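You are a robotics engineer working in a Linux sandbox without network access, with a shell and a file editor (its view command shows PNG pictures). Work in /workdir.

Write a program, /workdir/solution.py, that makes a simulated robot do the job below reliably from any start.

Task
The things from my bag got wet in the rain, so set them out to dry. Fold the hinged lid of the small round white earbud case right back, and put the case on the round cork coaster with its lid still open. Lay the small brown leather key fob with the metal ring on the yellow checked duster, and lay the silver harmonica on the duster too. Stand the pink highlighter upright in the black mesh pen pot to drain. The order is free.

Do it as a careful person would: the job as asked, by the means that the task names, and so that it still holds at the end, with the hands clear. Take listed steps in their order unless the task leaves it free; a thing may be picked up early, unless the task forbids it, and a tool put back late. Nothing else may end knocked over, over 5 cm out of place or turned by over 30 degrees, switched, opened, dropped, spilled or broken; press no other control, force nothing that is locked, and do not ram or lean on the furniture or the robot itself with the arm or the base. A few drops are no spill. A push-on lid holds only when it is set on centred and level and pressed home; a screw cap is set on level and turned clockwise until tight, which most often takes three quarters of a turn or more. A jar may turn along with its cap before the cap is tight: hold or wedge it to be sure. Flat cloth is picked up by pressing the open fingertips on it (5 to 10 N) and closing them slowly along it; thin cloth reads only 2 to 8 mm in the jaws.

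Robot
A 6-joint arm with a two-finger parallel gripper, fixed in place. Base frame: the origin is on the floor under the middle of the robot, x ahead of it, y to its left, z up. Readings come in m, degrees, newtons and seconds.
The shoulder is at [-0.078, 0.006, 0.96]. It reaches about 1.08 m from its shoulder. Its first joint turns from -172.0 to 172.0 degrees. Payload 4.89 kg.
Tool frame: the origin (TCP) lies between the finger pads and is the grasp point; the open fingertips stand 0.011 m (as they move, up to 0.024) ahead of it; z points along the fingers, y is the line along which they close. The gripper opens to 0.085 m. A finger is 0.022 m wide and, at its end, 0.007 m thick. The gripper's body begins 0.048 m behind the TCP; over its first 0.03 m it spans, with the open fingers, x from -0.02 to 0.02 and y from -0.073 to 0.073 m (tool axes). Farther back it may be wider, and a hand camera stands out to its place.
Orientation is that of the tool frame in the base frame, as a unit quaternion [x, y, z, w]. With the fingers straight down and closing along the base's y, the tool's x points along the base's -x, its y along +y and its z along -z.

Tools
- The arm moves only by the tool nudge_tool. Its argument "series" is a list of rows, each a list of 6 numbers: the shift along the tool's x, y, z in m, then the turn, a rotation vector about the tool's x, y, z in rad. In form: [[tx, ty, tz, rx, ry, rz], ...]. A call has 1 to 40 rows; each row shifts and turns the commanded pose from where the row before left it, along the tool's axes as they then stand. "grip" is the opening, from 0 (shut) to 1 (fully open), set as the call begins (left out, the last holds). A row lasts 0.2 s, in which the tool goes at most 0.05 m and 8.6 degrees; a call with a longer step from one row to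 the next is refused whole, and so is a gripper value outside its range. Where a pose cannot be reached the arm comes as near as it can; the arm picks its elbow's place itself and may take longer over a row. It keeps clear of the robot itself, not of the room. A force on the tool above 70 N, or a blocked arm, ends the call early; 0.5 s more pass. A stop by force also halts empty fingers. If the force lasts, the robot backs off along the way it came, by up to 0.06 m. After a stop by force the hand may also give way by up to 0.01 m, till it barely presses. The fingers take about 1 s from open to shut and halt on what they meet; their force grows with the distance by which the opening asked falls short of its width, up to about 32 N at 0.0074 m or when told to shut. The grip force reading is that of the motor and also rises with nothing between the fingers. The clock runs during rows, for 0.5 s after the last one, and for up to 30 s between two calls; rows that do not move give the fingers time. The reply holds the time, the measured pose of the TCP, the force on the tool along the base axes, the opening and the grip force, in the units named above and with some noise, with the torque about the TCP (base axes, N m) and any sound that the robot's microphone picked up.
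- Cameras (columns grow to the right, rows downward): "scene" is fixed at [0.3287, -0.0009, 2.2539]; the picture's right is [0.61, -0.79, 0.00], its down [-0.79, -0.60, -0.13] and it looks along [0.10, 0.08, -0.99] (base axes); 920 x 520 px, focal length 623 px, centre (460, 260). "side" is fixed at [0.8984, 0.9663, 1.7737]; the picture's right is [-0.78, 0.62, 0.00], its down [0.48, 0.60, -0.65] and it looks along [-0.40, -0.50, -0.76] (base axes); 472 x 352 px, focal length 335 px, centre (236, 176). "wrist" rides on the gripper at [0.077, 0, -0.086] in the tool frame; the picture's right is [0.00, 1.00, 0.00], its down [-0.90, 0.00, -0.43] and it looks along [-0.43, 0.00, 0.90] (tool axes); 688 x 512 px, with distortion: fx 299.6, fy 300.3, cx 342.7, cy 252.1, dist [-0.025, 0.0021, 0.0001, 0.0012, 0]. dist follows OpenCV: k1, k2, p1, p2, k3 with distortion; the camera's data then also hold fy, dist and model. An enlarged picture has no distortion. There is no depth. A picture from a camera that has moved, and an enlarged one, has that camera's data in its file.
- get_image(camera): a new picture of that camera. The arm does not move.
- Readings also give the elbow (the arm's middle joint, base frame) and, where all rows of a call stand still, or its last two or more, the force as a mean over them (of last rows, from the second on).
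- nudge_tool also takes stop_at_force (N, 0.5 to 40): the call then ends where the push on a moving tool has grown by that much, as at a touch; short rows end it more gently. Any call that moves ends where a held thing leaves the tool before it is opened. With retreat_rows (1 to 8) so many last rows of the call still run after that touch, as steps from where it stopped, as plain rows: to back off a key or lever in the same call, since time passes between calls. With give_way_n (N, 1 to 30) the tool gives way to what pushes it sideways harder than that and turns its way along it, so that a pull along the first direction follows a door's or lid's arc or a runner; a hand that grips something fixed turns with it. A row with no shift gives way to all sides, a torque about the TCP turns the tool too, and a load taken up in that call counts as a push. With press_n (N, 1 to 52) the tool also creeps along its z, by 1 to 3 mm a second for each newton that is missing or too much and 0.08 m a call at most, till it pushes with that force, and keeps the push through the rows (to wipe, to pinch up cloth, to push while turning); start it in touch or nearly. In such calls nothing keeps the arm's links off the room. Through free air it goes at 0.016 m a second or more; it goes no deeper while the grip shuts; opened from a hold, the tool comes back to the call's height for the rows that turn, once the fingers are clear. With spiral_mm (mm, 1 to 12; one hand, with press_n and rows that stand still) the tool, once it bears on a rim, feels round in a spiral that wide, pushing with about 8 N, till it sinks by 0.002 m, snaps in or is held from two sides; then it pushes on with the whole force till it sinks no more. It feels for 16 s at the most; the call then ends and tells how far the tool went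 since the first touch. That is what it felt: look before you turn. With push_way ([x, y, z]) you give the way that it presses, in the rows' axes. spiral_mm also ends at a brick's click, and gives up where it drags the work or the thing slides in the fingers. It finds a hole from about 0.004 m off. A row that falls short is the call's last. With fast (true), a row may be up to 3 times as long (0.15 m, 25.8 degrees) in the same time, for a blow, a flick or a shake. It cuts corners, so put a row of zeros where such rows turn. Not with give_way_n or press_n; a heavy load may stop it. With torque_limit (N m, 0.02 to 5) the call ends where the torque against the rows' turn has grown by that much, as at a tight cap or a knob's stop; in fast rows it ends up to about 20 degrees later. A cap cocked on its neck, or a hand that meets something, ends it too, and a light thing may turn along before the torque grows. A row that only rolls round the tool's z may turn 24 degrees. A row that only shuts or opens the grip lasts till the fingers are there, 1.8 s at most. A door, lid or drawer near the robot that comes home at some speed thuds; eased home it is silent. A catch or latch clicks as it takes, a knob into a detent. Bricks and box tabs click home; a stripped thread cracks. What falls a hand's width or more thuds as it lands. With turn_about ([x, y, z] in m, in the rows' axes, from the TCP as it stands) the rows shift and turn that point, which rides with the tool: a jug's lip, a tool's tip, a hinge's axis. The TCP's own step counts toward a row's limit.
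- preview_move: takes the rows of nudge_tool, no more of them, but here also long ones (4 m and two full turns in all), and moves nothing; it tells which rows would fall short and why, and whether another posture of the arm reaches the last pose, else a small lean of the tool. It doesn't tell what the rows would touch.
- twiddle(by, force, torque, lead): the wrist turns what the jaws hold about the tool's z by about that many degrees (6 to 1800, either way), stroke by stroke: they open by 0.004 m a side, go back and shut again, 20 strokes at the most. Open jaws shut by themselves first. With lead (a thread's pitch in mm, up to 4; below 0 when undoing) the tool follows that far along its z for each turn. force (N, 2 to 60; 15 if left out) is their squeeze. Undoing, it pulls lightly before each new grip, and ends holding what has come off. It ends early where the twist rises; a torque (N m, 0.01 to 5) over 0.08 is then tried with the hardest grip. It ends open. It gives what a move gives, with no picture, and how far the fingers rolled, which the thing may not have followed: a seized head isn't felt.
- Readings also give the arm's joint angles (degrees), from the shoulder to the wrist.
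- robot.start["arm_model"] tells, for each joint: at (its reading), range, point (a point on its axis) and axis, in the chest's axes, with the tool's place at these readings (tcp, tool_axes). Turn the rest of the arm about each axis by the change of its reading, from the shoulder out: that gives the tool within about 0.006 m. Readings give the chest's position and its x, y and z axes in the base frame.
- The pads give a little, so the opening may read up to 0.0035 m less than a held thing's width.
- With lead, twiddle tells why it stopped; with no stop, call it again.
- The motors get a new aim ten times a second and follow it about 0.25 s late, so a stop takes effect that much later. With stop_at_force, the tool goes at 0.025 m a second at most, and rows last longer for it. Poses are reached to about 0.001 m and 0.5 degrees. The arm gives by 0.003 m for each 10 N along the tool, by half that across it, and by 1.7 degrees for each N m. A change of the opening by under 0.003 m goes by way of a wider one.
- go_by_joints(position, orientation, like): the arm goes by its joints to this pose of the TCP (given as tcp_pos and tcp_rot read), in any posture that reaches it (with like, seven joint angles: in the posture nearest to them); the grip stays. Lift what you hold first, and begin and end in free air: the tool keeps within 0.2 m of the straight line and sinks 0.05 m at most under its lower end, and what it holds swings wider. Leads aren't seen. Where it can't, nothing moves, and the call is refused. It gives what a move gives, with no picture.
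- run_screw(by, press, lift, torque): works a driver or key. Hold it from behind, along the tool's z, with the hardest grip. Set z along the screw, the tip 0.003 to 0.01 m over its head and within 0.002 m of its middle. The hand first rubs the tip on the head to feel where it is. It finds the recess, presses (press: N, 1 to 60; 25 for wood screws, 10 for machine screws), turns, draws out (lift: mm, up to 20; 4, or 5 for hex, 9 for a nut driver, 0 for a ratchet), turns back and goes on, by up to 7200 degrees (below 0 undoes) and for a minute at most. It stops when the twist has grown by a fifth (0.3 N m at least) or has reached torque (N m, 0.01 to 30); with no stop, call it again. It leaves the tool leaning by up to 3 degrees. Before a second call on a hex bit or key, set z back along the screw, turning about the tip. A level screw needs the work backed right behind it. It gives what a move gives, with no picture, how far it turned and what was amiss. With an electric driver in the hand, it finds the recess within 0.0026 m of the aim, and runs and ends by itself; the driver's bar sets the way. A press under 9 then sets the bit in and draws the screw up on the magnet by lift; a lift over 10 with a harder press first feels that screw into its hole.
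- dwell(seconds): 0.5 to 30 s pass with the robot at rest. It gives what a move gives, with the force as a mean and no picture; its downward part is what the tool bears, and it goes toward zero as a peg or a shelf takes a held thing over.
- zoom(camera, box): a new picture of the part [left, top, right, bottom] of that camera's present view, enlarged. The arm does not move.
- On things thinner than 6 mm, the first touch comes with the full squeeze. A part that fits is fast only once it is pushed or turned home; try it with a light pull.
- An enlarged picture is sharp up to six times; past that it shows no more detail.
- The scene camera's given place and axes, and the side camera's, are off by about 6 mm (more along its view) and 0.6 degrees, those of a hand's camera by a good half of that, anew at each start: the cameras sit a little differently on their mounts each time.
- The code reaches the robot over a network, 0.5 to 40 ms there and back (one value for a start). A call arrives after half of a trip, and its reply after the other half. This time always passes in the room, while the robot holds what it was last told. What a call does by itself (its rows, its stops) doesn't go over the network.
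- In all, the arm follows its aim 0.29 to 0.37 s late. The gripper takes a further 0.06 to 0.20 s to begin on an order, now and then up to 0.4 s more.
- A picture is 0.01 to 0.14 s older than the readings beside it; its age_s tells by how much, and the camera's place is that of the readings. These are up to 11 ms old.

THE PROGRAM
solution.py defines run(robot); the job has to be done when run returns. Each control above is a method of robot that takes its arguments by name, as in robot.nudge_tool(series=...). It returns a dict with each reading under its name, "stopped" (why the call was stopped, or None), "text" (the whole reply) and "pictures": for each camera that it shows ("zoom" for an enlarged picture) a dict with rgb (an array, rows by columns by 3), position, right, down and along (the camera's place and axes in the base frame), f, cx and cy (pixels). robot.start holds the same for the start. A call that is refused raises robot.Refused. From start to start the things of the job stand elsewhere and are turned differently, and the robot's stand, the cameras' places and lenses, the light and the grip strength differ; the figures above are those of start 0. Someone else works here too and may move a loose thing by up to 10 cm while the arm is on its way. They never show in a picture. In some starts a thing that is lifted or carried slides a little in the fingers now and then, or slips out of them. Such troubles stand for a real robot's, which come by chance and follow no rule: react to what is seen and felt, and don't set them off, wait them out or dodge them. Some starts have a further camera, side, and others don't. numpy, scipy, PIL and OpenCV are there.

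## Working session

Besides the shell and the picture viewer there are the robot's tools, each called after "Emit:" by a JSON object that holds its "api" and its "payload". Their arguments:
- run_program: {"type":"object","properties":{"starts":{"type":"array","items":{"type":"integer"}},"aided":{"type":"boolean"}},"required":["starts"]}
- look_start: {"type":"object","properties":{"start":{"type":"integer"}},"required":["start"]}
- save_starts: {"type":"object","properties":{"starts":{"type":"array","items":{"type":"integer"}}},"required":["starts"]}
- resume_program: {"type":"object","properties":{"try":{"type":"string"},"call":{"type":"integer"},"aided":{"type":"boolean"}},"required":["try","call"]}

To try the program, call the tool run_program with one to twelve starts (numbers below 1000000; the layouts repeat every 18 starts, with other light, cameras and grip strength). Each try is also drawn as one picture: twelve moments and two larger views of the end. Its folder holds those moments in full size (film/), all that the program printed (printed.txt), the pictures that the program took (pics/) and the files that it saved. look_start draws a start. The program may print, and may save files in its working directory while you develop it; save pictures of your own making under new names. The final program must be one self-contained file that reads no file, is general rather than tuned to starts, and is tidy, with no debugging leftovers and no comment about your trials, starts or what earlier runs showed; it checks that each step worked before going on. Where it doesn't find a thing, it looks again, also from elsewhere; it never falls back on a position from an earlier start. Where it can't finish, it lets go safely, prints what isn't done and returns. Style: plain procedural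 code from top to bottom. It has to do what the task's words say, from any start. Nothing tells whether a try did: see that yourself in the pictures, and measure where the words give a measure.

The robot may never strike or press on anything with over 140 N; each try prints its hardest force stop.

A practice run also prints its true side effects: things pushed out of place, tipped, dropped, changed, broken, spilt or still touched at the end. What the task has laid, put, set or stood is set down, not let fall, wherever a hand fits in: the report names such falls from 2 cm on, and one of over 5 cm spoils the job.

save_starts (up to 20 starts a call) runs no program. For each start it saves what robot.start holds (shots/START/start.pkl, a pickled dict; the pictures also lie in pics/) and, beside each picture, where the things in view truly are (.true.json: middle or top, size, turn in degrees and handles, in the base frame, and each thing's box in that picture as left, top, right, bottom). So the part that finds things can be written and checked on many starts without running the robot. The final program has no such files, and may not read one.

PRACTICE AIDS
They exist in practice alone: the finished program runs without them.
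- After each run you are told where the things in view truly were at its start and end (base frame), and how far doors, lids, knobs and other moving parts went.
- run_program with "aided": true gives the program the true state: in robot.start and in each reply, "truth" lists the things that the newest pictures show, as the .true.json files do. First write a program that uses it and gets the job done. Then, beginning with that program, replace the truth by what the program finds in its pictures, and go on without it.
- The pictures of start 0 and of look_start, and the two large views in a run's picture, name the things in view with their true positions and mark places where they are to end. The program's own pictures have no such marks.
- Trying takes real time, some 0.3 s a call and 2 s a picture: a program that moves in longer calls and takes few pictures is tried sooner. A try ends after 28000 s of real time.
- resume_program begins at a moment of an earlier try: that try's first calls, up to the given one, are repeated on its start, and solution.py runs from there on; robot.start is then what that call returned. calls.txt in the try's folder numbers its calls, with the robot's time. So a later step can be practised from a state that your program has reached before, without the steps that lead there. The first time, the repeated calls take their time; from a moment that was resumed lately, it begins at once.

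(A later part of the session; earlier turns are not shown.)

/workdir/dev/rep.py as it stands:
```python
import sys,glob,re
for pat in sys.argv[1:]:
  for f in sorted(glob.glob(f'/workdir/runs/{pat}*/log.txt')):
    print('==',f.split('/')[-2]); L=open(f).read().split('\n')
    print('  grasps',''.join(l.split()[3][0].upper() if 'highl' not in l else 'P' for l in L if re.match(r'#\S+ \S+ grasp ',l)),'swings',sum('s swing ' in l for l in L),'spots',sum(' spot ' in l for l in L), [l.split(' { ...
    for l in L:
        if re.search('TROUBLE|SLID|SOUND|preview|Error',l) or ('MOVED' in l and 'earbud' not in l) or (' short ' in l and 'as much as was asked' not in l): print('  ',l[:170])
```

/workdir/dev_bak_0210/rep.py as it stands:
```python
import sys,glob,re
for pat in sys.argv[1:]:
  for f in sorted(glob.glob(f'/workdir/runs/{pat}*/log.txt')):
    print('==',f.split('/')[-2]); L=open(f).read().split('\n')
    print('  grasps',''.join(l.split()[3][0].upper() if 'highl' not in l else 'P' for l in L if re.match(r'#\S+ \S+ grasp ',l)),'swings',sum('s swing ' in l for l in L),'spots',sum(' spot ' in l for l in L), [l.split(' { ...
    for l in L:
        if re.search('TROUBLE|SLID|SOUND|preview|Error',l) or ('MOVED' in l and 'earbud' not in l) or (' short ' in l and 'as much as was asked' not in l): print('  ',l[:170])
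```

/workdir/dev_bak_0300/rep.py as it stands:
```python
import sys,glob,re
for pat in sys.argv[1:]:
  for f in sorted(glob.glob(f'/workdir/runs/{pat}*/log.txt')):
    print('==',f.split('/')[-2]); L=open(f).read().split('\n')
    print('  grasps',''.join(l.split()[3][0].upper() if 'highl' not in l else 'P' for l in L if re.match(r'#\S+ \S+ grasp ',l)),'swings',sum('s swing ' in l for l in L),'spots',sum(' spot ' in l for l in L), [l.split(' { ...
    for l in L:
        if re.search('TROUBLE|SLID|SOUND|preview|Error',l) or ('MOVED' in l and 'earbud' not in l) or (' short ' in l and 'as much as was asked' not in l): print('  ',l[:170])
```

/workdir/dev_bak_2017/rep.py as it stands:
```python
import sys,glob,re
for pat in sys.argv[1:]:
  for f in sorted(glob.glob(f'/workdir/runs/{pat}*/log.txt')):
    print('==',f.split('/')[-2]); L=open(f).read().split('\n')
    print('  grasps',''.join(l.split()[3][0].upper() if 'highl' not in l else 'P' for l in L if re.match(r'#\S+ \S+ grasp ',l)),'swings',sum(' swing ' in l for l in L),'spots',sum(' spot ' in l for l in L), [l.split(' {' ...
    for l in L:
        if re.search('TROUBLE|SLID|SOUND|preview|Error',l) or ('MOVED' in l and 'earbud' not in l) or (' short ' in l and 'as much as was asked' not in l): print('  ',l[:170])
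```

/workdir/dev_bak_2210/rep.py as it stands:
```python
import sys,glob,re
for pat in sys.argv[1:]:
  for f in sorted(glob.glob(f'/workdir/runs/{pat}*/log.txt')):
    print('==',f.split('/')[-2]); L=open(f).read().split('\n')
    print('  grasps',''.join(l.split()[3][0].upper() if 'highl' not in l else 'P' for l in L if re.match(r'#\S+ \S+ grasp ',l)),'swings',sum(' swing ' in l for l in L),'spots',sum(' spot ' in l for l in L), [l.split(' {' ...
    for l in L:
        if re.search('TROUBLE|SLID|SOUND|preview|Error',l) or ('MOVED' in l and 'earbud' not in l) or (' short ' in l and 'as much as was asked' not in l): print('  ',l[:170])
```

Emit:
{"api": "run_program", "payload": {"starts": [85,86,87,88,89,90,91,92,93], "aided": true}}

```text
start 85: the program ran to its end; ended at 670 s after 455 calls; force stops 0; side effects: none; picture: runs/044_start85/film.png
truly, at the start (base frame, m): earbud case lid middle [0.257, 0.807, 0.796], turned to 29.7 degrees (shut 0.0, open 105.0); earbud case middle [0.254, 0.802, 0.767], turned -31.0 degrees; coaster middle [0.422, 0.575, 0.753], turned -90.0 degrees; key fob middle [0.456, 0.811, 0.756], turned -51.0 degrees; duster middle [0.449, 0.325, 0.751], its own corners [[0.338, 0.205, 0.751], [0.553, 0.21, 0.753], [0.551, 0.429, 0.753], [0.336, 0.425, 0.752]], 100% lying open; harmonica middle [0.589, 0.71, 0.76], turned -62.0 degrees; highlighter middle [0.47, 0.674, 0.758], turned -1.0 degrees; pen pot middle [0.598, 0.593, 0.799], turned 178.0 degrees; right charger spring middle [0.645, 0.13, 0.771], slid to -0.0 (shut 0.0, open 0.004); crumpled paper middle [0.606, 0.087, 0.769], turned 0.0 degrees; left charger spring middle [0.645, 0.17, 0.771], slid to -0.0 (shut 0.0, open 0.004); tumbler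 middle [0.63, 0.01, 0.796], turned 0.0 degrees; battery charger middle [0.67, 0.15, 0.763], turned -90.0 degrees; aa battery middle [0.602, 0.25, 0.757], turned 70.0 degrees; aa battery middle [0.633, 0.238, 0.757], turned 95.0 degrees; main fader middle [0.628, 0.338, 0.802], slid to 0.0 (shut 0.0, open 0.06)
truly, at the end (base frame, m): earbud case lid middle [0.439, 0.592, 0.799], turned to 105.0 degrees (shut 0.0, open 105.0); earbud case middle [0.418, 0.569, 0.77], turned -44.0 degrees; coaster middle [0.422, 0.575, 0.753], turned -90.0 degrees; key fob middle [0.403, 0.297, 0.754], turned -60.0 degrees; duster middle [0.449, 0.325, 0.751], its own corners [[0.338, 0.205, 0.751], [0.554, 0.21, 0.753], [0.551, 0.429, 0.753], [0.336, 0.425, 0.752]], 100% lying open; harmonica middle [0.491, 0.324, 0.761], turned -90.0 degrees; highlighter middle [0.601, 0.592, 0.815], turned 131.0 degrees; pen pot middle [0.598, 0.593, 0.799], turned 178.0 degrees; microphone fader middle [0.628, 0.488, 0.802], slid to 0.0 (shut 0.0, open 0.06); keyboard fader middle [0.628, 0.444, 0.802], slid to 0.0 (shut 0.0, open 0.06); computer fader middle [0.628, 0.4, 0.802], slid to 0.0 (shut 0.0, open 0.06); microphone gain knob middle [0.742, 0.488, 0.803], turned to -135.0 degrees (shut -135.0, open 135.0); main fader middle [0.628, 0.338, 0.802], slid to 0.0 (shut 0.0, open 0.06); keyboard gain knob middle [0.742, 0.444, 0.803], turned to -135.0 degrees (shut -135.0, open 135.0); memory stick middle [0.674, 0.725, 0.754], turned 20.0 degrees; computer gain knob middle [0.742, 0.4, 0.803], turned to -135.0 degrees (shut -135.0, open 135.0)
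truly, parts that move: earbud case lid turns from 0 (shut) to 105 (open) degrees: 29.7 at the start, 28.7 to 105 on the way, 105 at the end; right charger spring slides from 0 (shut) to 4 (open) mm: -0 at the start, -0 to -0 on the way, -0 at the end; left charger spring slides from 0 (shut) to 4 (open) mm: -0 at the start, -0 to -0 on the way, -0 at the end; main fader slides from 0 (shut) to 60 (open) mm: 0 at the start, 0 to 0 on the way, 0 at the end; right arrow key slides from 0 (shut) to 4 (open) mm: -0 at the start, -0 to -0 on the way, -0 at the end; down arrow key slides from 0 (shut) to 4 (open) mm: -0 at the start, -0 to -0 on the way, -0 at the end; up arrow key slides from 0 (shut) to 4 (open) mm: -0 at the start, -0 to -0 on the way, -0 at the end; PgDn key slides from 0 (shut) to 4 (open) mm: -0 at the start, -0 to -0 on the way, -0 at the end

start 86: the program ran to its end; ended at 700 s after 502 calls; force stops 0; side effects: none; picture: runs/044_start86/film.png
truly, at the start (base frame, m): earbud case lid middle [0.304, 0.805, 0.796], turned to 29.7 degrees (shut 0.0, open 105.0); earbud case middle [0.303, 0.811, 0.767], turned -168.0 degrees; coaster middle [0.43, 0.539, 0.753], turned -135.0 degrees; key fob middle [0.366, 0.874, 0.756], turned 2.0 degrees; duster middle [0.499, 0.325, 0.751], its own corners [[0.388, 0.205, 0.751], [0.603, 0.21, 0.753], [0.601, 0.429, 0.753], [0.386, 0.425, 0.752]], 100% lying open; harmonica middle [0.714, 0.577, 0.76], turned 168.0 degrees; highlighter middle [0.429, 0.644, 0.758], turned -180.0 degrees; pen pot middle [0.617, 0.683, 0.799], turned -145.0 degrees; keyboard fader middle [0.678, 0.444, 0.802], slid to 0.0 (shut 0.0, open 0.06); microphone fader middle [0.678, 0.488, 0.802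], slid to 0.0 (shut 0.0, open 0.06); computer fader middle [0.678, 0.4, 0.802], slid to 0.0 (shut 0.0, open 0.06); main fader middle [0.678, 0.338, 0.802], slid to 0.0 (shut 0.0, open 0.06)
truly, at the end (base frame, m): earbud case lid middle [0.429, 0.516, 0.799], turned to 104.9 degrees (shut 0.0, open 105.0); earbud case middle [0.428, 0.547, 0.77], turned -179.0 degrees; coaster middle [0.43, 0.539, 0.753], turned -135.0 degrees; key fob middle [0.472, 0.279, 0.754], turned -29.0 degrees; duster middle [0.499, 0.325, 0.751], its own corners [[0.388, 0.205, 0.751], [0.603, 0.21, 0.753], [0.601, 0.429, 0.753], [0.386, 0.425, 0.752]], 100% lying open; harmonica middle [0.501, 0.366, 0.761], turned -180.0 degrees; highlighter middle [0.616, 0.682, 0.815], turned 49.0 degrees; pen pot middle [0.617, 0.683, 0.799], turned -145.0 degrees; microphone fader middle [0.678, 0.488, 0.802], slid to 0.0 (shut 0.0, open 0.06); keyboard fader middle [0.678, 0.444, 0.802], slid to 0.0 (shut 0.0, open 0.06); computer fader middle [0.678, 0.4, 0.802], slid to 0.0 (shut 0.0, open 0.06); main fader middle [0.678, 0.338, 0.802], slid to 0.0 (shut 0.0, open 0.06); microphone gain knob middle [0.792, 0.488, 0.803], turned to -135.0 degrees (shut -135.0, open 135.0); keyboard gain knob middle [0.792, 0.444, 0.803], turned to -135.0 degrees (shut -135.0, open 135.0); memory stick middle [0.724, 0.725, 0.754], turned 20.0 degrees; mixer middle [0.77, 0.41, 0.772], turned -90.0 degrees
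truly, parts that move: earbud case lid turns from 0 (shut) to 105 (open) degrees: 29.7 at the start, 28.6 to 105 on the way, 104.9 at the end; keyboard fader slides from 0 (shut) to 60 (open) mm: 0 at the start, 0 to 0 on the way, 0 at the end; microphone fader slides from 0 (shut) to 60 (open) mm: 0 at the start, 0 to 0 on the way, 0 at the end; computer fader slides from 0 (shut) to 60 (open) mm: 0 at the start, 0 to 0 on the way, 0 at the end; main fader slides from 0 (shut) to 60 (open) mm: 0 at the start, 0 to 0 on the way, 0 at the end; right arrow key slides from 0 (shut) to 4 (open) mm: -0 at the start, -0 to -0 on the way, -0 at the end; down arrow key slides from 0 (shut) to 4 (open) mm: -0 at the start, -0 to -0 on the way, -0 at the end; up arrow key slides from 0 (shut) to 4 (open) mm: -0 at the start, -0 to -0 on the way, -0 at the end

start 87: the program ran to its end; ended at 713 s after 498 calls; force stops 0; side effects: none; picture: runs/044_start87/film.png
truly, at the start (base frame, m): earbud case lid middle [0.364, 0.744, 0.796], turned to 29.7 degrees (shut 0.0, open 105.0); earbud case middle [0.37, 0.745, 0.767], turned 96.0 degrees; coaster middle [0.417, 0.649, 0.753], turned 175.0 degrees; key fob middle [0.273, 0.762, 0.756], turned 154.0 degrees; duster middle [0.499, 0.275, 0.751], its own corners [[0.388, 0.155, 0.751], [0.603, 0.16, 0.753], [0.601, 0.379, 0.753], [0.386, 0.375, 0.752]], 100% lying open; harmonica middle [0.733, 0.543, 0.76], turned -45.0 degrees; highlighter middle [0.543, 0.67, 0.758], turned 33.0 degrees; pen pot middle [0.584, 0.55, 0.799], turned -40.0 degrees
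truly, at the end (base frame, m): earbud case lid middle [0.388, 0.65, 0.799], turned to 104.9 degrees (shut 0.0, open 105.0); earbud case middle [0.419, 0.651, 0.77], turned 91.0 degrees; coaster middle [0.417, 0.649, 0.753], turned 175.0 degrees; key fob middle [0.5, 0.248, 0.754], turned 180.0 degrees; duster middle [0.499, 0.275, 0.751], its own corners [[0.388, 0.155, 0.751], [0.603, 0.16, 0.753], [0.601, 0.379, 0.753], [0.386, 0.375, 0.752]], 100% lying open; harmonica middle [0.5, 0.317, 0.761], turned -1.0 degrees; highlighter middle [0.582, 0.548, 0.815], turned 147.0 degrees; pen pot middle [0.584, 0.55, 0.799], turned -40.0 degrees; computer mouse middle [0.45, 0.89, 0.772], turned 8.0 degrees; right mouse button middle [0.46, 0.913, 0.774], slid to -0.0 (shut 0.0, open 0.001); left mouse button middle [0.434, 0.91, 0.774], slid to -0.0 (shut 0.0, open 0.001); mug middle [0.69, 0.85, 0.797], turned 150.0 degrees; memory stick middle [0.724, 0.675, 0.754], turned 20.0 degrees; microphone fader middle [0.678, 0.438, 0.802], slid to 0.0 (shut 0.0, open 0.06); teaspoon middle [0.72, 0.755, 0.757], turned 10.0 degrees; keyboard fader middle [0.678, 0.394, 0.802], slid to 0.0 (shut 0.0, open 0.06)
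truly, parts that move: earbud case lid turns from 0 (shut) to 105 (open) degrees: 29.7 at the start, 28.4 to 105 on the way, 104.9 at the end; PgUp key slides from 0 (shut) to 4 (open) mm: -0 at the start, -0 to -0 on the way, -0 at the end; Pause key slides from 0 (shut) to 4 (open) mm: -0 at the start, -0 to -0 on the way, -0 at the end; F5 piano key turns from 0 (shut) to 3 (open) degrees: -0 at the start, -0 to -0 on the way, -0 at the end; E5 piano key turns from 0 (shut) to 3 (open) degrees: -0 at the start, -0 to -0 on the way, -0 at the end; G5 piano key turns from 0 (shut) to 3 (open) degrees: -0 at the start, -0 to -0 on the way, -0 at the end; D5 piano key turns from 0 (shut) to 3 (open) degrees: -0 at the start, -0 to -0 on the way, -0 at the end; C5 piano key turns from 0 (shut) to 3 (open) degrees: -0 at the start, -0 to -0 on the way, -0 at the end

start 88: the program ran to its end; ended at 734 s after 495 calls; force stops 0; side effects: none; picture: runs/044_start88/film.png
truly, at the start (base frame, m): earbud case lid middle [0.192, 0.719, 0.796], turned to 29.7 degrees (shut 0.0, open 105.0); earbud case middle [0.196, 0.714, 0.767], turned 40.0 degrees; coaster middle [0.525, 0.448, 0.753], turned 0.0 degrees; key fob middle [0.42, 0.72, 0.756], turned -4.0 degrees; duster middle [0.499, 0.225, 0.751], its own corners [[0.388, 0.105, 0.751], [0.603, 0.11, 0.753], [0.601, 0.329, 0.753], [0.386, 0.325, 0.752]], 100% lying open; harmonica middle [0.426, 0.579, 0.76], turned -13.0 degrees; highlighter middle [0.428, 0.532, 0.758], turned -180.0 degrees; pen pot middle [0.737, 0.484, 0.799], turned -176.0 degrees; right arrow key middle [-0.132, 0.657, 0.777], slid to -0.0 (shut 0.0, open 0.004); down arrow key middle [-0.151, 0.657, 0.777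], slid to -0.0 (shut 0.0, open 0.004); left arrow key middle [-0.17, 0.656, 0.777], slid to -0.0 (shut 0.0, open 0.004); up arrow key middle [-0.152, 0.675, 0.778], slid to -0.0 (shut 0.0, open 0.004); right Ctrl key middle [-0.196, 0.656, 0.777], slid to -0.0 (shut 0.0, open 0.004); PgDn key middle [-0.133, 0.713, 0.781], slid to -0.0 (shut 0.0, open 0.004); End key middle [-0.152, 0.713, 0.781], slid to -0.0 (shut 0.0, open 0.004); right shift key middle [-0.201, 0.675, 0.779], slid to -0.0 (shut 0.0, open 0.004)
truly, at the end (base frame, m): earbud case lid middle [0.525, 0.47, 0.799], turned to 105.0 degrees (shut 0.0, open 105.0); earbud case middle [0.525, 0.439, 0.77], turned 0.0 degrees; coaster middle [0.525, 0.448, 0.753], turned 0.0 degrees; key fob middle [0.473, 0.181, 0.754], turned -31.0 degrees; duster middle [0.499, 0.225, 0.751], its own corners [[0.388, 0.105, 0.751], [0.604, 0.11, 0.753], [0.601, 0.329, 0.753], [0.386, 0.326, 0.752]], 100% lying open; harmonica middle [0.499, 0.265, 0.761], turned 0.0 degrees; highlighter middle [0.736, 0.485, 0.815], turned 94.0 degrees; pen pot middle [0.737, 0.484, 0.799], turned -176.0 degrees; microphone fader middle [0.678, 0.388, 0.802], slid to 0.0 (shut 0.0, open 0.06); keyboard fader middle [0.678, 0.344, 0.802], slid to 0.0 (shut 0.0, open 0.06); computer fader middle [0.678, 0.3, 0.802], slid to 0.0 (shut 0.0, open 0.06); microphone gain knob middle [0.792, 0.388, 0.803], turned to -135.0 degrees (shut -135.0, open 135.0); main fader middle [0.678, 0.238, 0.802], slid to 0.0 (shut 0.0, open 0.06); keyboard gain knob middle [0.792, 0.344, 0.803], turned to -135.0 degrees (shut -135.0, open 135.0); computer gain knob middle [0.792, 0.3, 0.803], turned to -135.0 degrees (shut -135.0, open 135.0); mixer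 middle [0.77, 0.31, 0.772], turned -90.0 degrees
truly, parts that move: earbud case lid turns from 0 (shut) to 105 (open) degrees: 29.7 at the start, 29 to 105 on the way, 105 at the end; right arrow key slides from 0 (shut) to 4 (open) mm: -0 at the start, -0 to -0 on the way, -0 at the end; down arrow key slides from 0 (shut) to 4 (open) mm: -0 at the start, -0 to -0 on the way, -0 at the end; left arrow key slides from 0 (shut) to 4 (open) mm: -0 at the start, -0 to -0 on the way, -0 at the end; up arrow key slides from 0 (shut) to 4 (open) mm: -0 at the start, -0 to -0 on the way, -0 at the end; right Ctrl key slides from 0 (shut) to 4 (open) mm: -0 at the start, -0 to -0 on the way, -0 at the end; PgDn key slides from 0 (shut) to 4 (open) mm: -0 at the start, -0 to -0 on the way, -0 at the end; End key slides from 0 (shut) to 4 (open) mm: -0 at the start, -0 to -0 on the way, -0 at the end

start 89: the program ran to its end; ended at 674 s after 459 calls; force stops 0; side effects: none; picture: runs/044_start89/film.png
truly, at the start (base frame, m): earbud case lid middle [0.366, 0.692, 0.796], turned to 29.7 degrees (shut 0.0, open 105.0); earbud case middle [0.363, 0.687, 0.767], turned -27.0 degrees; coaster middle [0.446, 0.504, 0.753], turned -3.0 degrees; key fob middle [0.301, 0.832, 0.756], turned 44.0 degrees; duster middle [0.449, 0.225, 0.751], its own corners [[0.338, 0.105, 0.751], [0.553, 0.11, 0.753], [0.551, 0.329, 0.753], [0.336, 0.325, 0.752]], 100% lying open; harmonica middle [0.431, 0.624, 0.76], turned 170.0 degrees; highlighter middle [0.4, 0.58, 0.758], turned 0.0 degrees; pen pot middle [0.571, 0.586, 0.799], turned 95.0 degrees
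truly, at the end (base frame, m): earbud case lid middle [0.429, 0.519, 0.799], turned to 105.0 degrees (shut 0.0, open 105.0); earbud case middle [0.45, 0.497, 0.77], turned 44.0 degrees; coaster middle [0.447, 0.504, 0.753], turned -3.0 degrees; duster middle [0.449, 0.225, 0.751], its own corners [[0.338, 0.105, 0.751], [0.554, 0.11, 0.753], [0.551, 0.329, 0.753], [0.336, 0.325, 0.752]], 100% lying open; harmonica middle [0.462, 0.264, 0.761], turned 165.0 degrees; highlighter middle [0.573, 0.584, 0.815], turned 41.0 degrees; pen pot middle [0.571, 0.586, 0.799], turned 95.0 degrees; microphone fader middle [0.628, 0.388, 0.802], slid to 0.0 (shut 0.0, open 0.06); keyboard fader middle [0.628, 0.344, 0.802], slid to 0.0 (shut 0.0, open 0.06); computer fader middle [0.628, 0.3, 0.802], slid to 0.0 (shut 0.0, open 0.06); microphone gain knob middle [0.742, 0.388, 0.803], turned to -135.0 degrees (shut -135.0, open 135.0); memory stick middle [0.674, 0.625, 0.754], turned 20.0 degrees; keyboard gain knob middle [0.742, 0.344, 0.803], turned to -135.0 degrees (shut -135.0, open 135.0); microphone middle [0.82, 0.565, 0.865], turned -90.0 degrees; main fader middle [0.628, 0.238, 0.802], slid to 0.0 (shut 0.0, open 0.06); computer gain knob middle [0.742, 0.3, 0.803], turned to -135.0 degrees (shut -135.0, open 135.0)
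truly, parts that move: earbud case lid turns from 0 (shut) to 105 (open) degrees: 29.7 at the start, 28.7 to 105 on the way, 105 at the end; A5 piano key turns from 0 (shut) to 3 (open) degrees: -0 at the start, -0 to -0 on the way, -0 at the end; G5 piano key turns from 0 (shut) to 3 (open) degrees: -0 at the start, -0 to -0 on the way, -0 at the end; B5 piano key turns from 0 (shut) to 3 (open) degrees: -0 at the start, -0 to -0 on the way, -0 at the end; F5 piano key turns from 0 (shut) to 3 (open) degrees: -0 at the start, -0 to -0 on the way, -0 at the end; E5 piano key turns from 0 (shut) to 3 (open) degrees: -0 at the start, -0 to -0 on the way, -0 at the end; C6 piano key turns from 0 (shut) to 3 (open) degrees: -0 at the start, -0 to -0 on the way, -0 at the end; D5 piano key turns from 0 (shut) to 3 (open) degrees: -0 at the start, -0 to -0 on the way, -0 at the end

start 90: the program ran to its end; ended at 680 s after 471 calls; force stops 0; side effects: none; picture: runs/044_start90/film.png
truly, at the start (base frame, m): earbud case lid middle [0.311, 0.912, 0.796], turned to 29.7 degrees (shut 0.0, open 105.0); earbud case middle [0.312, 0.918, 0.767], turned 174.0 degrees; coaster middle [0.347, 0.524, 0.753], turned -7.0 degrees; key fob middle [0.509, 0.813, 0.756], turned 179.0 degrees; duster middle [0.449, 0.275, 0.751], its own corners [[0.338, 0.155, 0.751], [0.553, 0.16, 0.753], [0.551, 0.379, 0.753], [0.336, 0.375, 0.752]], 100% lying open; harmonica middle [0.438, 0.471, 0.76], turned 83.0 degrees; highlighter middle [0.443, 0.632, 0.758], turned 84.0 degrees; pen pot middle [0.563, 0.548, 0.799], turned 53.0 degrees; keyboard fader middle [0.628, 0.394, 0.802], slid to 0.0 (shut 0.0, open 0.06); microphone fader middle [0.628,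 0.438, 0.802], slid to 0.0 (shut 0.0, open 0.06); computer fader middle [0.628, 0.35, 0.802], slid to 0.0 (shut 0.0, open 0.06); main fader middle [0.628, 0.288, 0.802], slid to 0.0 (shut 0.0, open 0.06)
truly, at the end (base frame, m): earbud case lid middle [0.336, 0.499, 0.799], turned to 104.9 degrees (shut 0.0, open 105.0); earbud case middle [0.35, 0.526, 0.77], turned 151.0 degrees; coaster middle [0.347, 0.524, 0.753], turned -7.0 degrees; key fob middle [0.501, 0.289, 0.754], turned 104.0 degrees; duster middle [0.449, 0.274, 0.751], its own corners [[0.338, 0.155, 0.751], [0.554, 0.159, 0.753], [0.551, 0.378, 0.753], [0.336, 0.376, 0.752]], 100% lying open; harmonica middle [0.412, 0.286, 0.761], turned 75.0 degrees; highlighter middle [0.565, 0.549, 0.815], turned 81.0 degrees; pen pot middle [0.564, 0.547, 0.799], turned 54.0 degrees; microphone fader middle [0.628, 0.438, 0.802], slid to 0.0 (shut 0.0, open 0.06); keyboard fader middle [0.628, 0.394, 0.802], slid to 0.0 (shut 0.0, open 0.06); computer fader middle [0.628, 0.35, 0.802], slid to 0.0 (shut 0.0, open 0.06); main fader middle [0.628, 0.288, 0.802], slid to 0.0 (shut 0.0, open 0.06); memory stick middle [0.674, 0.675, 0.754], turned 20.0 degrees; microphone gain knob middle [0.742, 0.438, 0.803], turned to -135.0 degrees (shut -135.0, open 135.0); keyboard gain knob middle [0.742, 0.394, 0.803], turned to -135.0 degrees (shut -135.0, open 135.0)
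truly, parts that move: earbud case lid turns from 0 (shut) to 105 (open) degrees: 29.7 at the start, 28.9 to 105 on the way, 104.9 at the end; keyboard fader slides from 0 (shut) to 60 (open) mm: 0 at the start, 0 to 0 on the way, 0 at the end; microphone fader slides from 0 (shut) to 60 (open) mm: 0 at the start, 0 to 0 on the way, 0 at the end; computer fader slides from 0 (shut) to 60 (open) mm: 0 at the start, 0 to 0 on the way, 0 at the end; main fader slides from 0 (shut) to 60 (open) mm: 0 at the start, 0 to 0 on the way, 0 at the end; B5 piano key turns from 0 (shut) to 3 (open) degrees: -0 at the start, -0 to -0 on the way, -0 at the end; A5 piano key turns from 0 (shut) to 3 (open) degrees: -0 at the start, -0 to -0 on the way, -0 at the end; G5 piano key turns from 0 (shut) to 3 (open) degrees: -0 at the start, -0 to -0 on the way, -0 at the end

start 91: the program ran to its end; ended at 660 s after 455 calls; force stops 0; side effects: none; picture: runs/044_start91/film.png
truly, at the start (base frame, m): earbud case lid middle [0.192, 0.65, 0.796], turned to 29.7 degrees (shut 0.0, open 105.0); coaster middle [0.397, 0.353, 0.753], turned 73.0 degrees; key fob middle [0.496, 0.847, 0.756], turned -72.0 degrees; duster middle [0.449, 0.175, 0.751], its own corners [[0.338, 0.055, 0.751], [0.553, 0.06, 0.753], [0.551, 0.279, 0.753], [0.336, 0.275, 0.752]], 100% lying open; harmonica middle [0.652, 0.465, 0.76], turned 112.0 degrees; highlighter middle [0.394, 0.569, 0.758], turned -172.0 degrees; pen pot middle [0.543, 0.462, 0.799], turned 176.0 degrees; main fader middle [0.628, 0.188, 0.802], slid to 0.0 (shut 0.0, open 0.06); computer fader middle [0.628, 0.25, 0.802], slid to 0.0 (shut 0.0, open 0.06); keyboard fader middle [0.628, 0.294, 0.802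], slid to 0.0 (shut 0.0, open 0.06); microphone fader middle [0.628, 0.338, 0.802], slid to 0.0 (shut 0.0, open 0.06); computer gain knob middle [0.742, 0.25, 0.803], turned to -135.0 degrees (shut -135.0, open 135.0); keyboard gain knob middle [0.742, 0.294, 0.803], turned to -135.0 degrees (shut -135.0, open 135.0); aa battery middle [0.602, 0.1, 0.757], turned 70.0 degrees; aa battery middle [0.633, 0.088, 0.757], turned 95.0 degrees; mixer middle [0.72, 0.26, 0.772], turned -90.0 degrees
truly, at the end (base frame, m): earbud case lid middle [0.379, 0.37, 0.799], turned to 105.0 degrees (shut 0.0, open 105.0); earbud case middle [0.402, 0.349, 0.77], turned 47.0 degrees; coaster middle [0.398, 0.354, 0.753], turned 73.0 degrees; key fob middle [0.421, 0.169, 0.754], turned 105.0 degrees; duster middle [0.449, 0.175, 0.751], its own corners [[0.338, 0.055, 0.751], [0.554, 0.06, 0.753], [0.551, 0.279, 0.753], [0.336, 0.275, 0.752]], 100% lying open; harmonica middle [0.491, 0.176, 0.761], turned 90.0 degrees; highlighter middle [0.541, 0.462, 0.815], turned 155.0 degrees; pen pot middle [0.543, 0.462, 0.799], turned 176.0 degrees; microphone fader middle [0.628, 0.338, 0.802], slid to 0.0 (shut 0.0, open 0.06); keyboard fader middle [0.628, 0.294, 0.802], slid to 0.0 (shut 0.0, open 0.06); computer fader middle [0.628, 0.25, 0.802], slid to 0.0 (shut 0.0, open 0.06); main fader middle [0.628, 0.188, 0.802], slid to 0.0 (shut 0.0, open 0.06); microphone gain knob middle [0.742, 0.338, 0.803], turned to -135.0 degrees (shut -135.0, open 135.0); keyboard gain knob middle [0.742, 0.294, 0.803], turned to -135.0 degrees (shut -135.0, open 135.0); computer gain knob middle [0.742, 0.25, 0.803], turned to -135.0 degrees (shut -135.0, open 135.0); mixer middle [0.72, 0.26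, 0.772], turned -90.0 degrees
truly, parts that move: earbud case lid turns from 0 (shut) to 105 (open) degrees: 29.7 at the start, 28.6 to 105 on the way, 105 at the end; main fader slides from 0 (shut) to 60 (open) mm: 0 at the start, 0 to 0 on the way, 0 at the end; computer fader slides from 0 (shut) to 60 (open) mm: 0 at the start, 0 to 0 on the way, 0 at the end; keyboard fader slides from 0 (shut) to 60 (open) mm: 0 at the start, 0 to 0 on the way, 0 at the end; microphone fader slides from 0 (shut) to 60 (open) mm: 0 at the start, 0 to 0 on the way, 0 at the end; computer gain knob turns from -135 (shut) to 135 (open) degrees: -135 at the start, -135 to -135 on the way, -135 at the end; keyboard gain knob turns from -135 (shut) to 135 (open) degrees: -135 at the start, -135 to -135 on the way, -135 at the end; G5 piano key turns from 0 (shut) to 3 (open) degrees: -0 at the start, -0 to -0 on the way, -0 at the end

start 92: the program ran to its end; ended at 649 s after 456 calls; force stops 0; side effects: none; picture: runs/044_start92/film.png
truly, at the start (base frame, m): earbud case lid middle [0.34, 0.746, 0.796], turned to 29.7 degrees (shut 0.0, open 105.0); earbud case middle [0.336, 0.75, 0.767], turned -138.0 degrees; coaster middle [0.434, 0.468, 0.753], turned -151.0 degrees; key fob middle [0.411, 0.76, 0.756], turned 44.0 degrees; duster middle [0.499, 0.275, 0.751], its own corners [[0.388, 0.155, 0.751], [0.603, 0.16, 0.753], [0.601, 0.379, 0.753], [0.386, 0.375, 0.752]], 100% lying open; harmonica middle [0.705, 0.589, 0.76], turned 134.0 degrees; highlighter middle [0.508, 0.601, 0.758], turned 13.0 degrees; pen pot middle [0.572, 0.477, 0.799], turned -88.0 degrees
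truly, at the end (base frame, m): earbud case lid middle [0.425, 0.439, 0.799], turned to 104.9 degrees (shut 0.0, open 105.0); earbud case middle [0.432, 0.469, 0.77], turned 166.0 degrees; coaster middle [0.434, 0.468, 0.753], turned -151.0 degrees; key fob middle [0.487, 0.224, 0.754], turned -16.0 degrees; duster middle [0.499, 0.275, 0.751], its own corners [[0.388, 0.155, 0.751], [0.604, 0.16, 0.753], [0.601, 0.379, 0.753], [0.386, 0.375, 0.752]], 100% lying open; harmonica middle [0.497, 0.315, 0.761], turned 180.0 degrees; highlighter middle [0.571, 0.476, 0.815], turned 146.0 degrees; pen pot middle [0.572, 0.477, 0.799], turned -88.0 degrees; microphone fader middle [0.678, 0.438, 0.802], slid to 0.0 (shut 0.0, open 0.06); keyboard fader middle [0.678, 0.394, 0.802], slid to 0.0 (shut 0.0, open 0.06); computer fader middle [0.678, 0.35, 0.802], slid to 0.0 (shut 0.0, open 0.06); main fader middle [0.678, 0.288, 0.802], slid to 0.0 (shut 0.0, open 0.06); microphone gain knob middle [0.792, 0.438, 0.803], turned to -135.0 degrees (shut -135.0, open 135.0); keyboard gain knob middle [0.792, 0.394, 0.803], turned to -135.0 degrees (shut -135.0, open 135.0); computer gain knob middle [0.792, 0.35, 0.803], turned to -135.0 degrees (shut -135.0, open 135.0); mixer middle [0.77, 0.36, 0.772], turned -90.0 degrees
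truly, parts that move: earbud case lid turns from 0 (shut) to 105 (open) degrees: 29.7 at the start, 28.7 to 105 on the way, 104.9 at the end; right arrow key slides from 0 (shut) to 4 (open) mm: -0 at the start, -0 to -0 on the way, -0 at the end; PgDn key slides from 0 (shut) to 4 (open) mm: -0 at the start, -0 to -0 on the way, -0 at the end; up arrow key slides from 0 (shut) to 4 (open) mm: -0 at the start, -0 to -0 on the way, -0 at the end; PgUp key slides from 0 (shut) to 4 (open) mm: -0 at the start, -0 to -0 on the way, -0 at the end; left arrow key slides from 0 (shut) to 4 (open) mm: -0 at the start, -0 to -0 on the way, -0 at the end; End key slides from 0 (shut) to 4 (open) mm: -0 at the start, -0 to -0 on the way, -0 at the end; Pause key slides from 0 (shut) to 4 (open) mm: -0 at the start, -0 to -0 on the way, -0 at the end

start 93: the program ran to its end; ended at 701 s after 470 calls; force stops 0; side effects: none; picture: runs/044_start93/film.png
truly, at the start (base frame, m): earbud case lid middle [0.201, 0.732, 0.796], turned to 29.7 degrees (shut 0.0, open 105.0); earbud case middle [0.197, 0.737, 0.767], turned -143.0 degrees; coaster middle [0.48, 0.508, 0.753], turned -91.0 degrees; key fob middle [0.343, 0.94, 0.756], turned 90.0 degrees; duster middle [0.499, 0.275, 0.751], its own corners [[0.388, 0.155, 0.751], [0.603, 0.16, 0.753], [0.601, 0.379, 0.753], [0.386, 0.375, 0.752]], 100% lying open; harmonica middle [0.767, 0.532, 0.76], turned -80.0 degrees; highlighter middle [0.49, 0.583, 0.758], turned 179.0 degrees; pen pot middle [0.623, 0.655, 0.799], turned 146.0 degrees; right arrow key middle [-0.132, 0.707, 0.777], slid to -0.0 (shut 0.0, open 0.004); down arrow key middle [-0.151, 0.707, 0.777], slid to -0.0 (shut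 0.0, open 0.004); up arrow key middle [-0.152, 0.725, 0.778], slid to -0.0 (shut 0.0, open 0.004); left arrow key middle [-0.17, 0.706, 0.777], slid to -0.0 (shut 0.0, open 0.004); PgDn key middle [-0.133, 0.763, 0.781], slid to -0.0 (shut 0.0, open 0.004); right Ctrl key middle [-0.196, 0.706, 0.777], slid to -0.0 (shut 0.0, open 0.004); End key middle [-0.152, 0.763, 0.781], slid to -0.0 (shut 0.0, open 0.004); PgUp key middle [-0.134, 0.782, 0.783], slid to -0.0 (shut 0.0, open 0.004)
truly, at the end (base frame, m): earbud case lid middle [0.484, 0.483, 0.799], turned to 104.9 degrees (shut 0.0, open 105.0); earbud case middle [0.481, 0.514, 0.77], turned -175.0 degrees; coaster middle [0.481, 0.508, 0.753], turned -91.0 degrees; duster middle [0.499, 0.275, 0.751], its own corners [[0.388, 0.155, 0.751], [0.603, 0.16, 0.753], [0.601, 0.379, 0.753], [0.386, 0.375, 0.752]], 100% lying open; harmonica middle [0.54, 0.277, 0.761], turned -90.0 degrees; highlighter middle [0.619, 0.662, 0.815], turned 125.0 degrees; pen pot middle [0.623, 0.655, 0.799], turned 146.0 degrees; microphone fader middle [0.678, 0.438, 0.802], slid to 0.0 (shut 0.0, open 0.06); keyboard fader middle [0.678, 0.394, 0.802], slid to 0.0 (shut 0.0, open 0.06); computer fader middle [0.678, 0.35, 0.802], slid to 0.0 (shut 0.0, open 0.06); microphone gain knob middle [0.792, 0.438, 0.803], turned to -135.0 degrees (shut -135.0, open 135.0); main fader middle [0.678, 0.288, 0.802], slid to 0.0 (shut 0.0, open 0.06); keyboard gain knob middle [0.792, 0.394, 0.803], turned to -135.0 degrees (shut -135.0, open 135.0); memory stick middle [0.724, 0.675, 0.754], turned 20.0 degrees; computer gain knob middle [0.792, 0.35, 0.803], turned to -135.0 degrees (shut -135.0, open 135.0); mixer middle [0.77, 0.36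, 0.772], turned -90.0 degrees
truly, parts that move: earbud case lid turns from 0 (shut) to 105 (open) degrees: 29.7 at the start, 27.5 to 105 on the way, 104.9 at the end; right arrow key slides from 0 (shut) to 4 (open) mm: -0 at the start, -0 to -0 on the way, -0 at the end; down arrow key slides from 0 (shut) to 4 (open) mm: -0 at the start, -0 to -0 on the way, -0 at the end; up arrow key slides from 0 (shut) to 4 (open) mm: -0 at the start, -0 to -0 on the way, -0 at the end; left arrow key slides from 0 (shut) to 4 (open) mm: -0 at the start, -0 to -0 on the way, -0 at the end; PgDn key slides from 0 (shut) to 4 (open) mm: -0 at the start, -0 to -0 on the way, -0 at the end; right Ctrl key slides from 0 (shut) to 4 (open) mm: -0 at the start, -0 to -0 on the way, -0 at the end; End key slides from 0 (shut) to 4 (open) mm: -0 at the start, -0 to -0 on the way, -0 at the end
```

```bash
cd /workdir/dev; python3 rep.py 044
```

```text
== 044_start85
  grasps HKPE swings 2 spots 18 ['#455 670s cpu 232 undone']
== 044_start86
  grasps HKPE swings 2 spots 20 ['#502 700s cpu 243.5 undone']
== 044_start87
  grasps HKPE swings 3 spots 19 ['#498 713s cpu 250.8 undone']
   #350 550s TROUBLE earbud case RuntimeError('the pen pot has been moved')
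== 044_start88
  grasps HKKPE swings 2 spots 24 ['#495 734s cpu 250.5 undone']
   #209 316s MOVED key fob [0.42, 0.72, 0.756] -4 [0.519, 0.747, 0.756] 35 1 last seen 208 tcp [0.4217,0.7314,0.8447]
   #211 317s TROUBLE key fob RuntimeError('the key fob is no longer where it was seen')
== 044_start89
  grasps HKPE swings 2 spots 18 ['#459 674s cpu 234 undone']
== 044_start90
  grasps HKPE swings 2 spots 18 ['#471 680s cpu 245.1 undone']
== 044_start91
  grasps HKPE swings 2 spots 20 ['#455 660s cpu 242.1 undone']
== 044_start92
  grasps HKPE swings 2 spots 21 ['#456 649s cpu 229.3 undone']
== 044_start93
  grasps HKPE swings 2 spots 18 ['#470 700s cpu 250.1 undone']
   #258 403s MOVED highlighter [0.622, 0.657, 0.815] -61 [0.618, 0.664, 0.815] 128 88 last seen 257 tcp [0.6333,0.6386,0.8699]
```

```bash
cd /workdir/dev; for s in 89 93; do tail -1 /workdir/runs/044_start$s/log.txt | cut -c1-300; done; f(){ grep -v "zzz" /workdir/runs/$1/log.txt | sed 's/stopped in row.*got//' | awk -v a=$2 -v b=$3 '{n=substr($1,2)+0; if(n>=a&&n<=b)print}' | cut -c1-200; }; f 044_start87 274 420 | grep "pot"; echo; f 044_start86 170 430 | grep pot; echo; grep -h "fit pen pot" /workdir/runs/04[034]*/log.txt | python3 -c "
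import sys,re,numpy as np
for l in sys.stdin:
    m=re.search(r'score (\S+) colour (\S+) ERR \[(\S+)\]',l)
    e=np.array(eval(m[3]))
    if np.hypot(*e[:2])>3.5 or float(m[1])<.52: print(l.split()[0],m[1],m[2],e)
"
```

```text
#459 674s cpu 234 undone {} {'harmonica': ([0.462, 0.264, 0.761], 0), 'key fob': ([0.426, 0.181, 0.754], 1), 'highlighter': ([0.573, 0.584, 0.815], 90), 'earbud case': ([0.45, 0.497, 0.77], 0)}
#470 700s cpu 250.1 undone {} {'harmonica': ([0.54, 0.277, 0.761], 0), 'key fob': ([0.474, 0.28, 0.754], 1), 'highlighter': ([0.619, 0.662, 0.815], 90), 'earbud case': ([0.481, 0.514, 0.77], 0)}
#313 504s fit pen pot [0.5896,0.552,0.7504] -0.3359 lean 0 lid 0 around 0.32 score 0.70 colour 0.93 ERR [5.6,2.0,0.4] 0.0 tilt 0
#337 539s fit pen pot [0.5896,0.552,0.7504] -0.3359 lean 0 lid 0 around 0.00 score 0.00 colour 0.00 ERR [5.6,2.0,0.4] 0.0 tilt 0
#350 550s fit pen pot [0.5818,0.5504,0.7504] -2.642 lean 0 lid 0 around 0.40 score 0.70 colour 0.79 ERR [-2.2,0.4,0.4] 0.0 tilt 0
#350 550s TROUBLE earbud case RuntimeError('the pen pot has been moved')
#379 584s fit pen pot [0.5818,0.5504,0.7504] -2.642 lean 0 lid 0 around 0.00 score 0.00 colour 0.00 ERR [-2.2,0.4,0.4] 0.0 tilt 0
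#392 594s fit pen pot [0.5819,0.5503,0.7504] 0.4264 lean 0 lid 0 around 0.40 score 0.69 colour 0.79 ERR [-2.1,0.3,0.4] 0.0 tilt 0

#178 256s fit pen pot [0.6149,0.6809,0.7508] -1.432 lean 0 lid 0 around 0.00 score 0.00 colour 0.00 ERR [-2.1,-2.1,0.8] 0.0 tilt 0
#191 268s fit pen pot [0.6148,0.6813,0.7504] -1.263 lean 0 lid 0 around 0.19 score 0.68 colour 0.95 ERR [-2.2,-1.7,0.4] 0.0 tilt 0
#257 370s fit pen pot [0.6102,0.6818,0.7504] -14.54 lean 0 lid 0 around 0.31 score 0.59 colour 0.88 ERR [-6.8,-1.2,0.4] 0.0 tilt 0
#269 388s fit pen pot [0.6177,0.6795,0.7504] -7.245 lean 0 lid 0 around 0.47 score 0.67 colour 0.86 ERR [0.7,-3.5,0.4] 0.0 tilt 0
#281 399s fit pen pot [0.615,0.6815,0.75] -1.287 lean 0 lid 0 around 0.23 score 0.70 colour 0.93 ERR [-2.0,-1.5,-0.0] 0.0 tilt 0
#285 406s fit pen pot [0.6168,0.6817,0.75] -3.301 lean 0 lid 0 around 0.36 score 0.64 colour 0.86 ERR [-0.2,-1.3,-0.0] 0.0 tilt 0
#287 410s fit pen pot [0.6173,0.6819,0.75] 2.382 lean 0 lid 0 around 0.36 score 0.61 colour 0.91 ERR [0.3,-1.1,-0.0] 0.0 tilt 0
#344 525s fit pen pot [0.6173,0.6819,0.75] 2.382 lean 0 lid 0 around 0.26 score 0.00 colour 0.75 ERR [0.3,-1.1,-0.0] 0.0 tilt 0
#357 536s fit pen pot [0.6151,0.6814,0.75] 0.6049 lean 0 lid 0 around 0.20 score 0.67 colour 0.81 ERR [-1.9,-1.6,-0.0] 0.0 tilt 0
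#383 577s fit pen pot [0.6151,0.6814,0.75] 0.6049 lean 0 lid 0 around 0.00 score 0.00 colour 0.00 ERR [-1.9,-1.6,-0.0] 0.0 tilt 0
#396 588s fit pen pot [0.6151,0.6815,0.75] 3.08 lean 0 lid 0 around 0.20 score 0.67 colour 0.81 ERR [-1.9,-1.5,-0.0] 0.0 tilt 0

#313 0.00 0.00 [ 1.3 -0.8  0.4]
#352 0.00 0.00 [-0.4 -1.5 -0. ]
#178 0.72 0.87 [-3.5  2.1  0. ]
#219 0.64 0.92 [-3.8  1.8  0. ]
#356 0.00 0.00 [0.5 0.9 0.8]
#245 0.00 0.00 [0.1 0.5 0. ]
#387 0.78 0.81 [-5.6 -1.7  0. ]
#411 0.00 0.00 [-5.6 -1.7  0. ]
#178 0.00 0.00 [-0.7 -1.1  0. ]
#328 0.00 0.79 [0.4 0.7 0.4]
#367 0.61 0.78 [ 3.8 -1.   0.4]
#178 0.48 0.83 [ 0.7 -0.8  0.4]
#282 0.00 0.00 [ 0.7 -0.8  0.4]
#368 0.49 0.74 [1.  0.4 0.4]
#392 0.42 0.70 [-4.1  0.2  0.4]
#394 0.00 0.00 [-0.8 -0.6  0. ]
#312 0.00 0.73 [ 1.3 -0.6  0.4]
#178 0.00 0.00 [-2.1 -2.1  0.8]
#257 0.59 0.88 [-6.8 -1.2  0.4]
#269 0.67 0.86 [ 0.7 -3.5  0.4]
#344 0.00 0.75 [ 0.3 -1.1 -0. ]
#383 0.00 0.00 [-1.9 -1.6 -0. ]
#256 0.68 0.94 [ 3.8 -0.6  0.4]
#313 0.70 0.93 [5.6 2.  0.4]
#337 0.00 0.00 [5.6 2.  0.4]
#379 0.00 0.00 [-2.2  0.4  0.4]
#352 0.51 0.82 [2.9 0.9 0. ]
#376 0.46 0.81 [7.8 7.8 0. ]
#243 0.57 0.89 [-6.7 -0.2  0.4]
#294 0.80 0.72 [-5.9  2.1  0.4]
#178 0.73 0.84 [-3.4 -5.9  0.8]
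#328 0.64 0.78 [-6.8 -3.9  0.4]
#352 0.00 0.00 [-6.8 -3.9  0.4]
#312 0.49 0.78 [ 1.8 -0.6  0.9]
#336 0.00 0.00 [ 1.8 -0.6  0.9]
#337 0.00 0.00 [ 0.7 -0.9  0.4]
#312 0.00 0.00 [ 0.2 -1.   0.4]
#351 0.00 0.00 [-0.4 -1.6  0.4]
```

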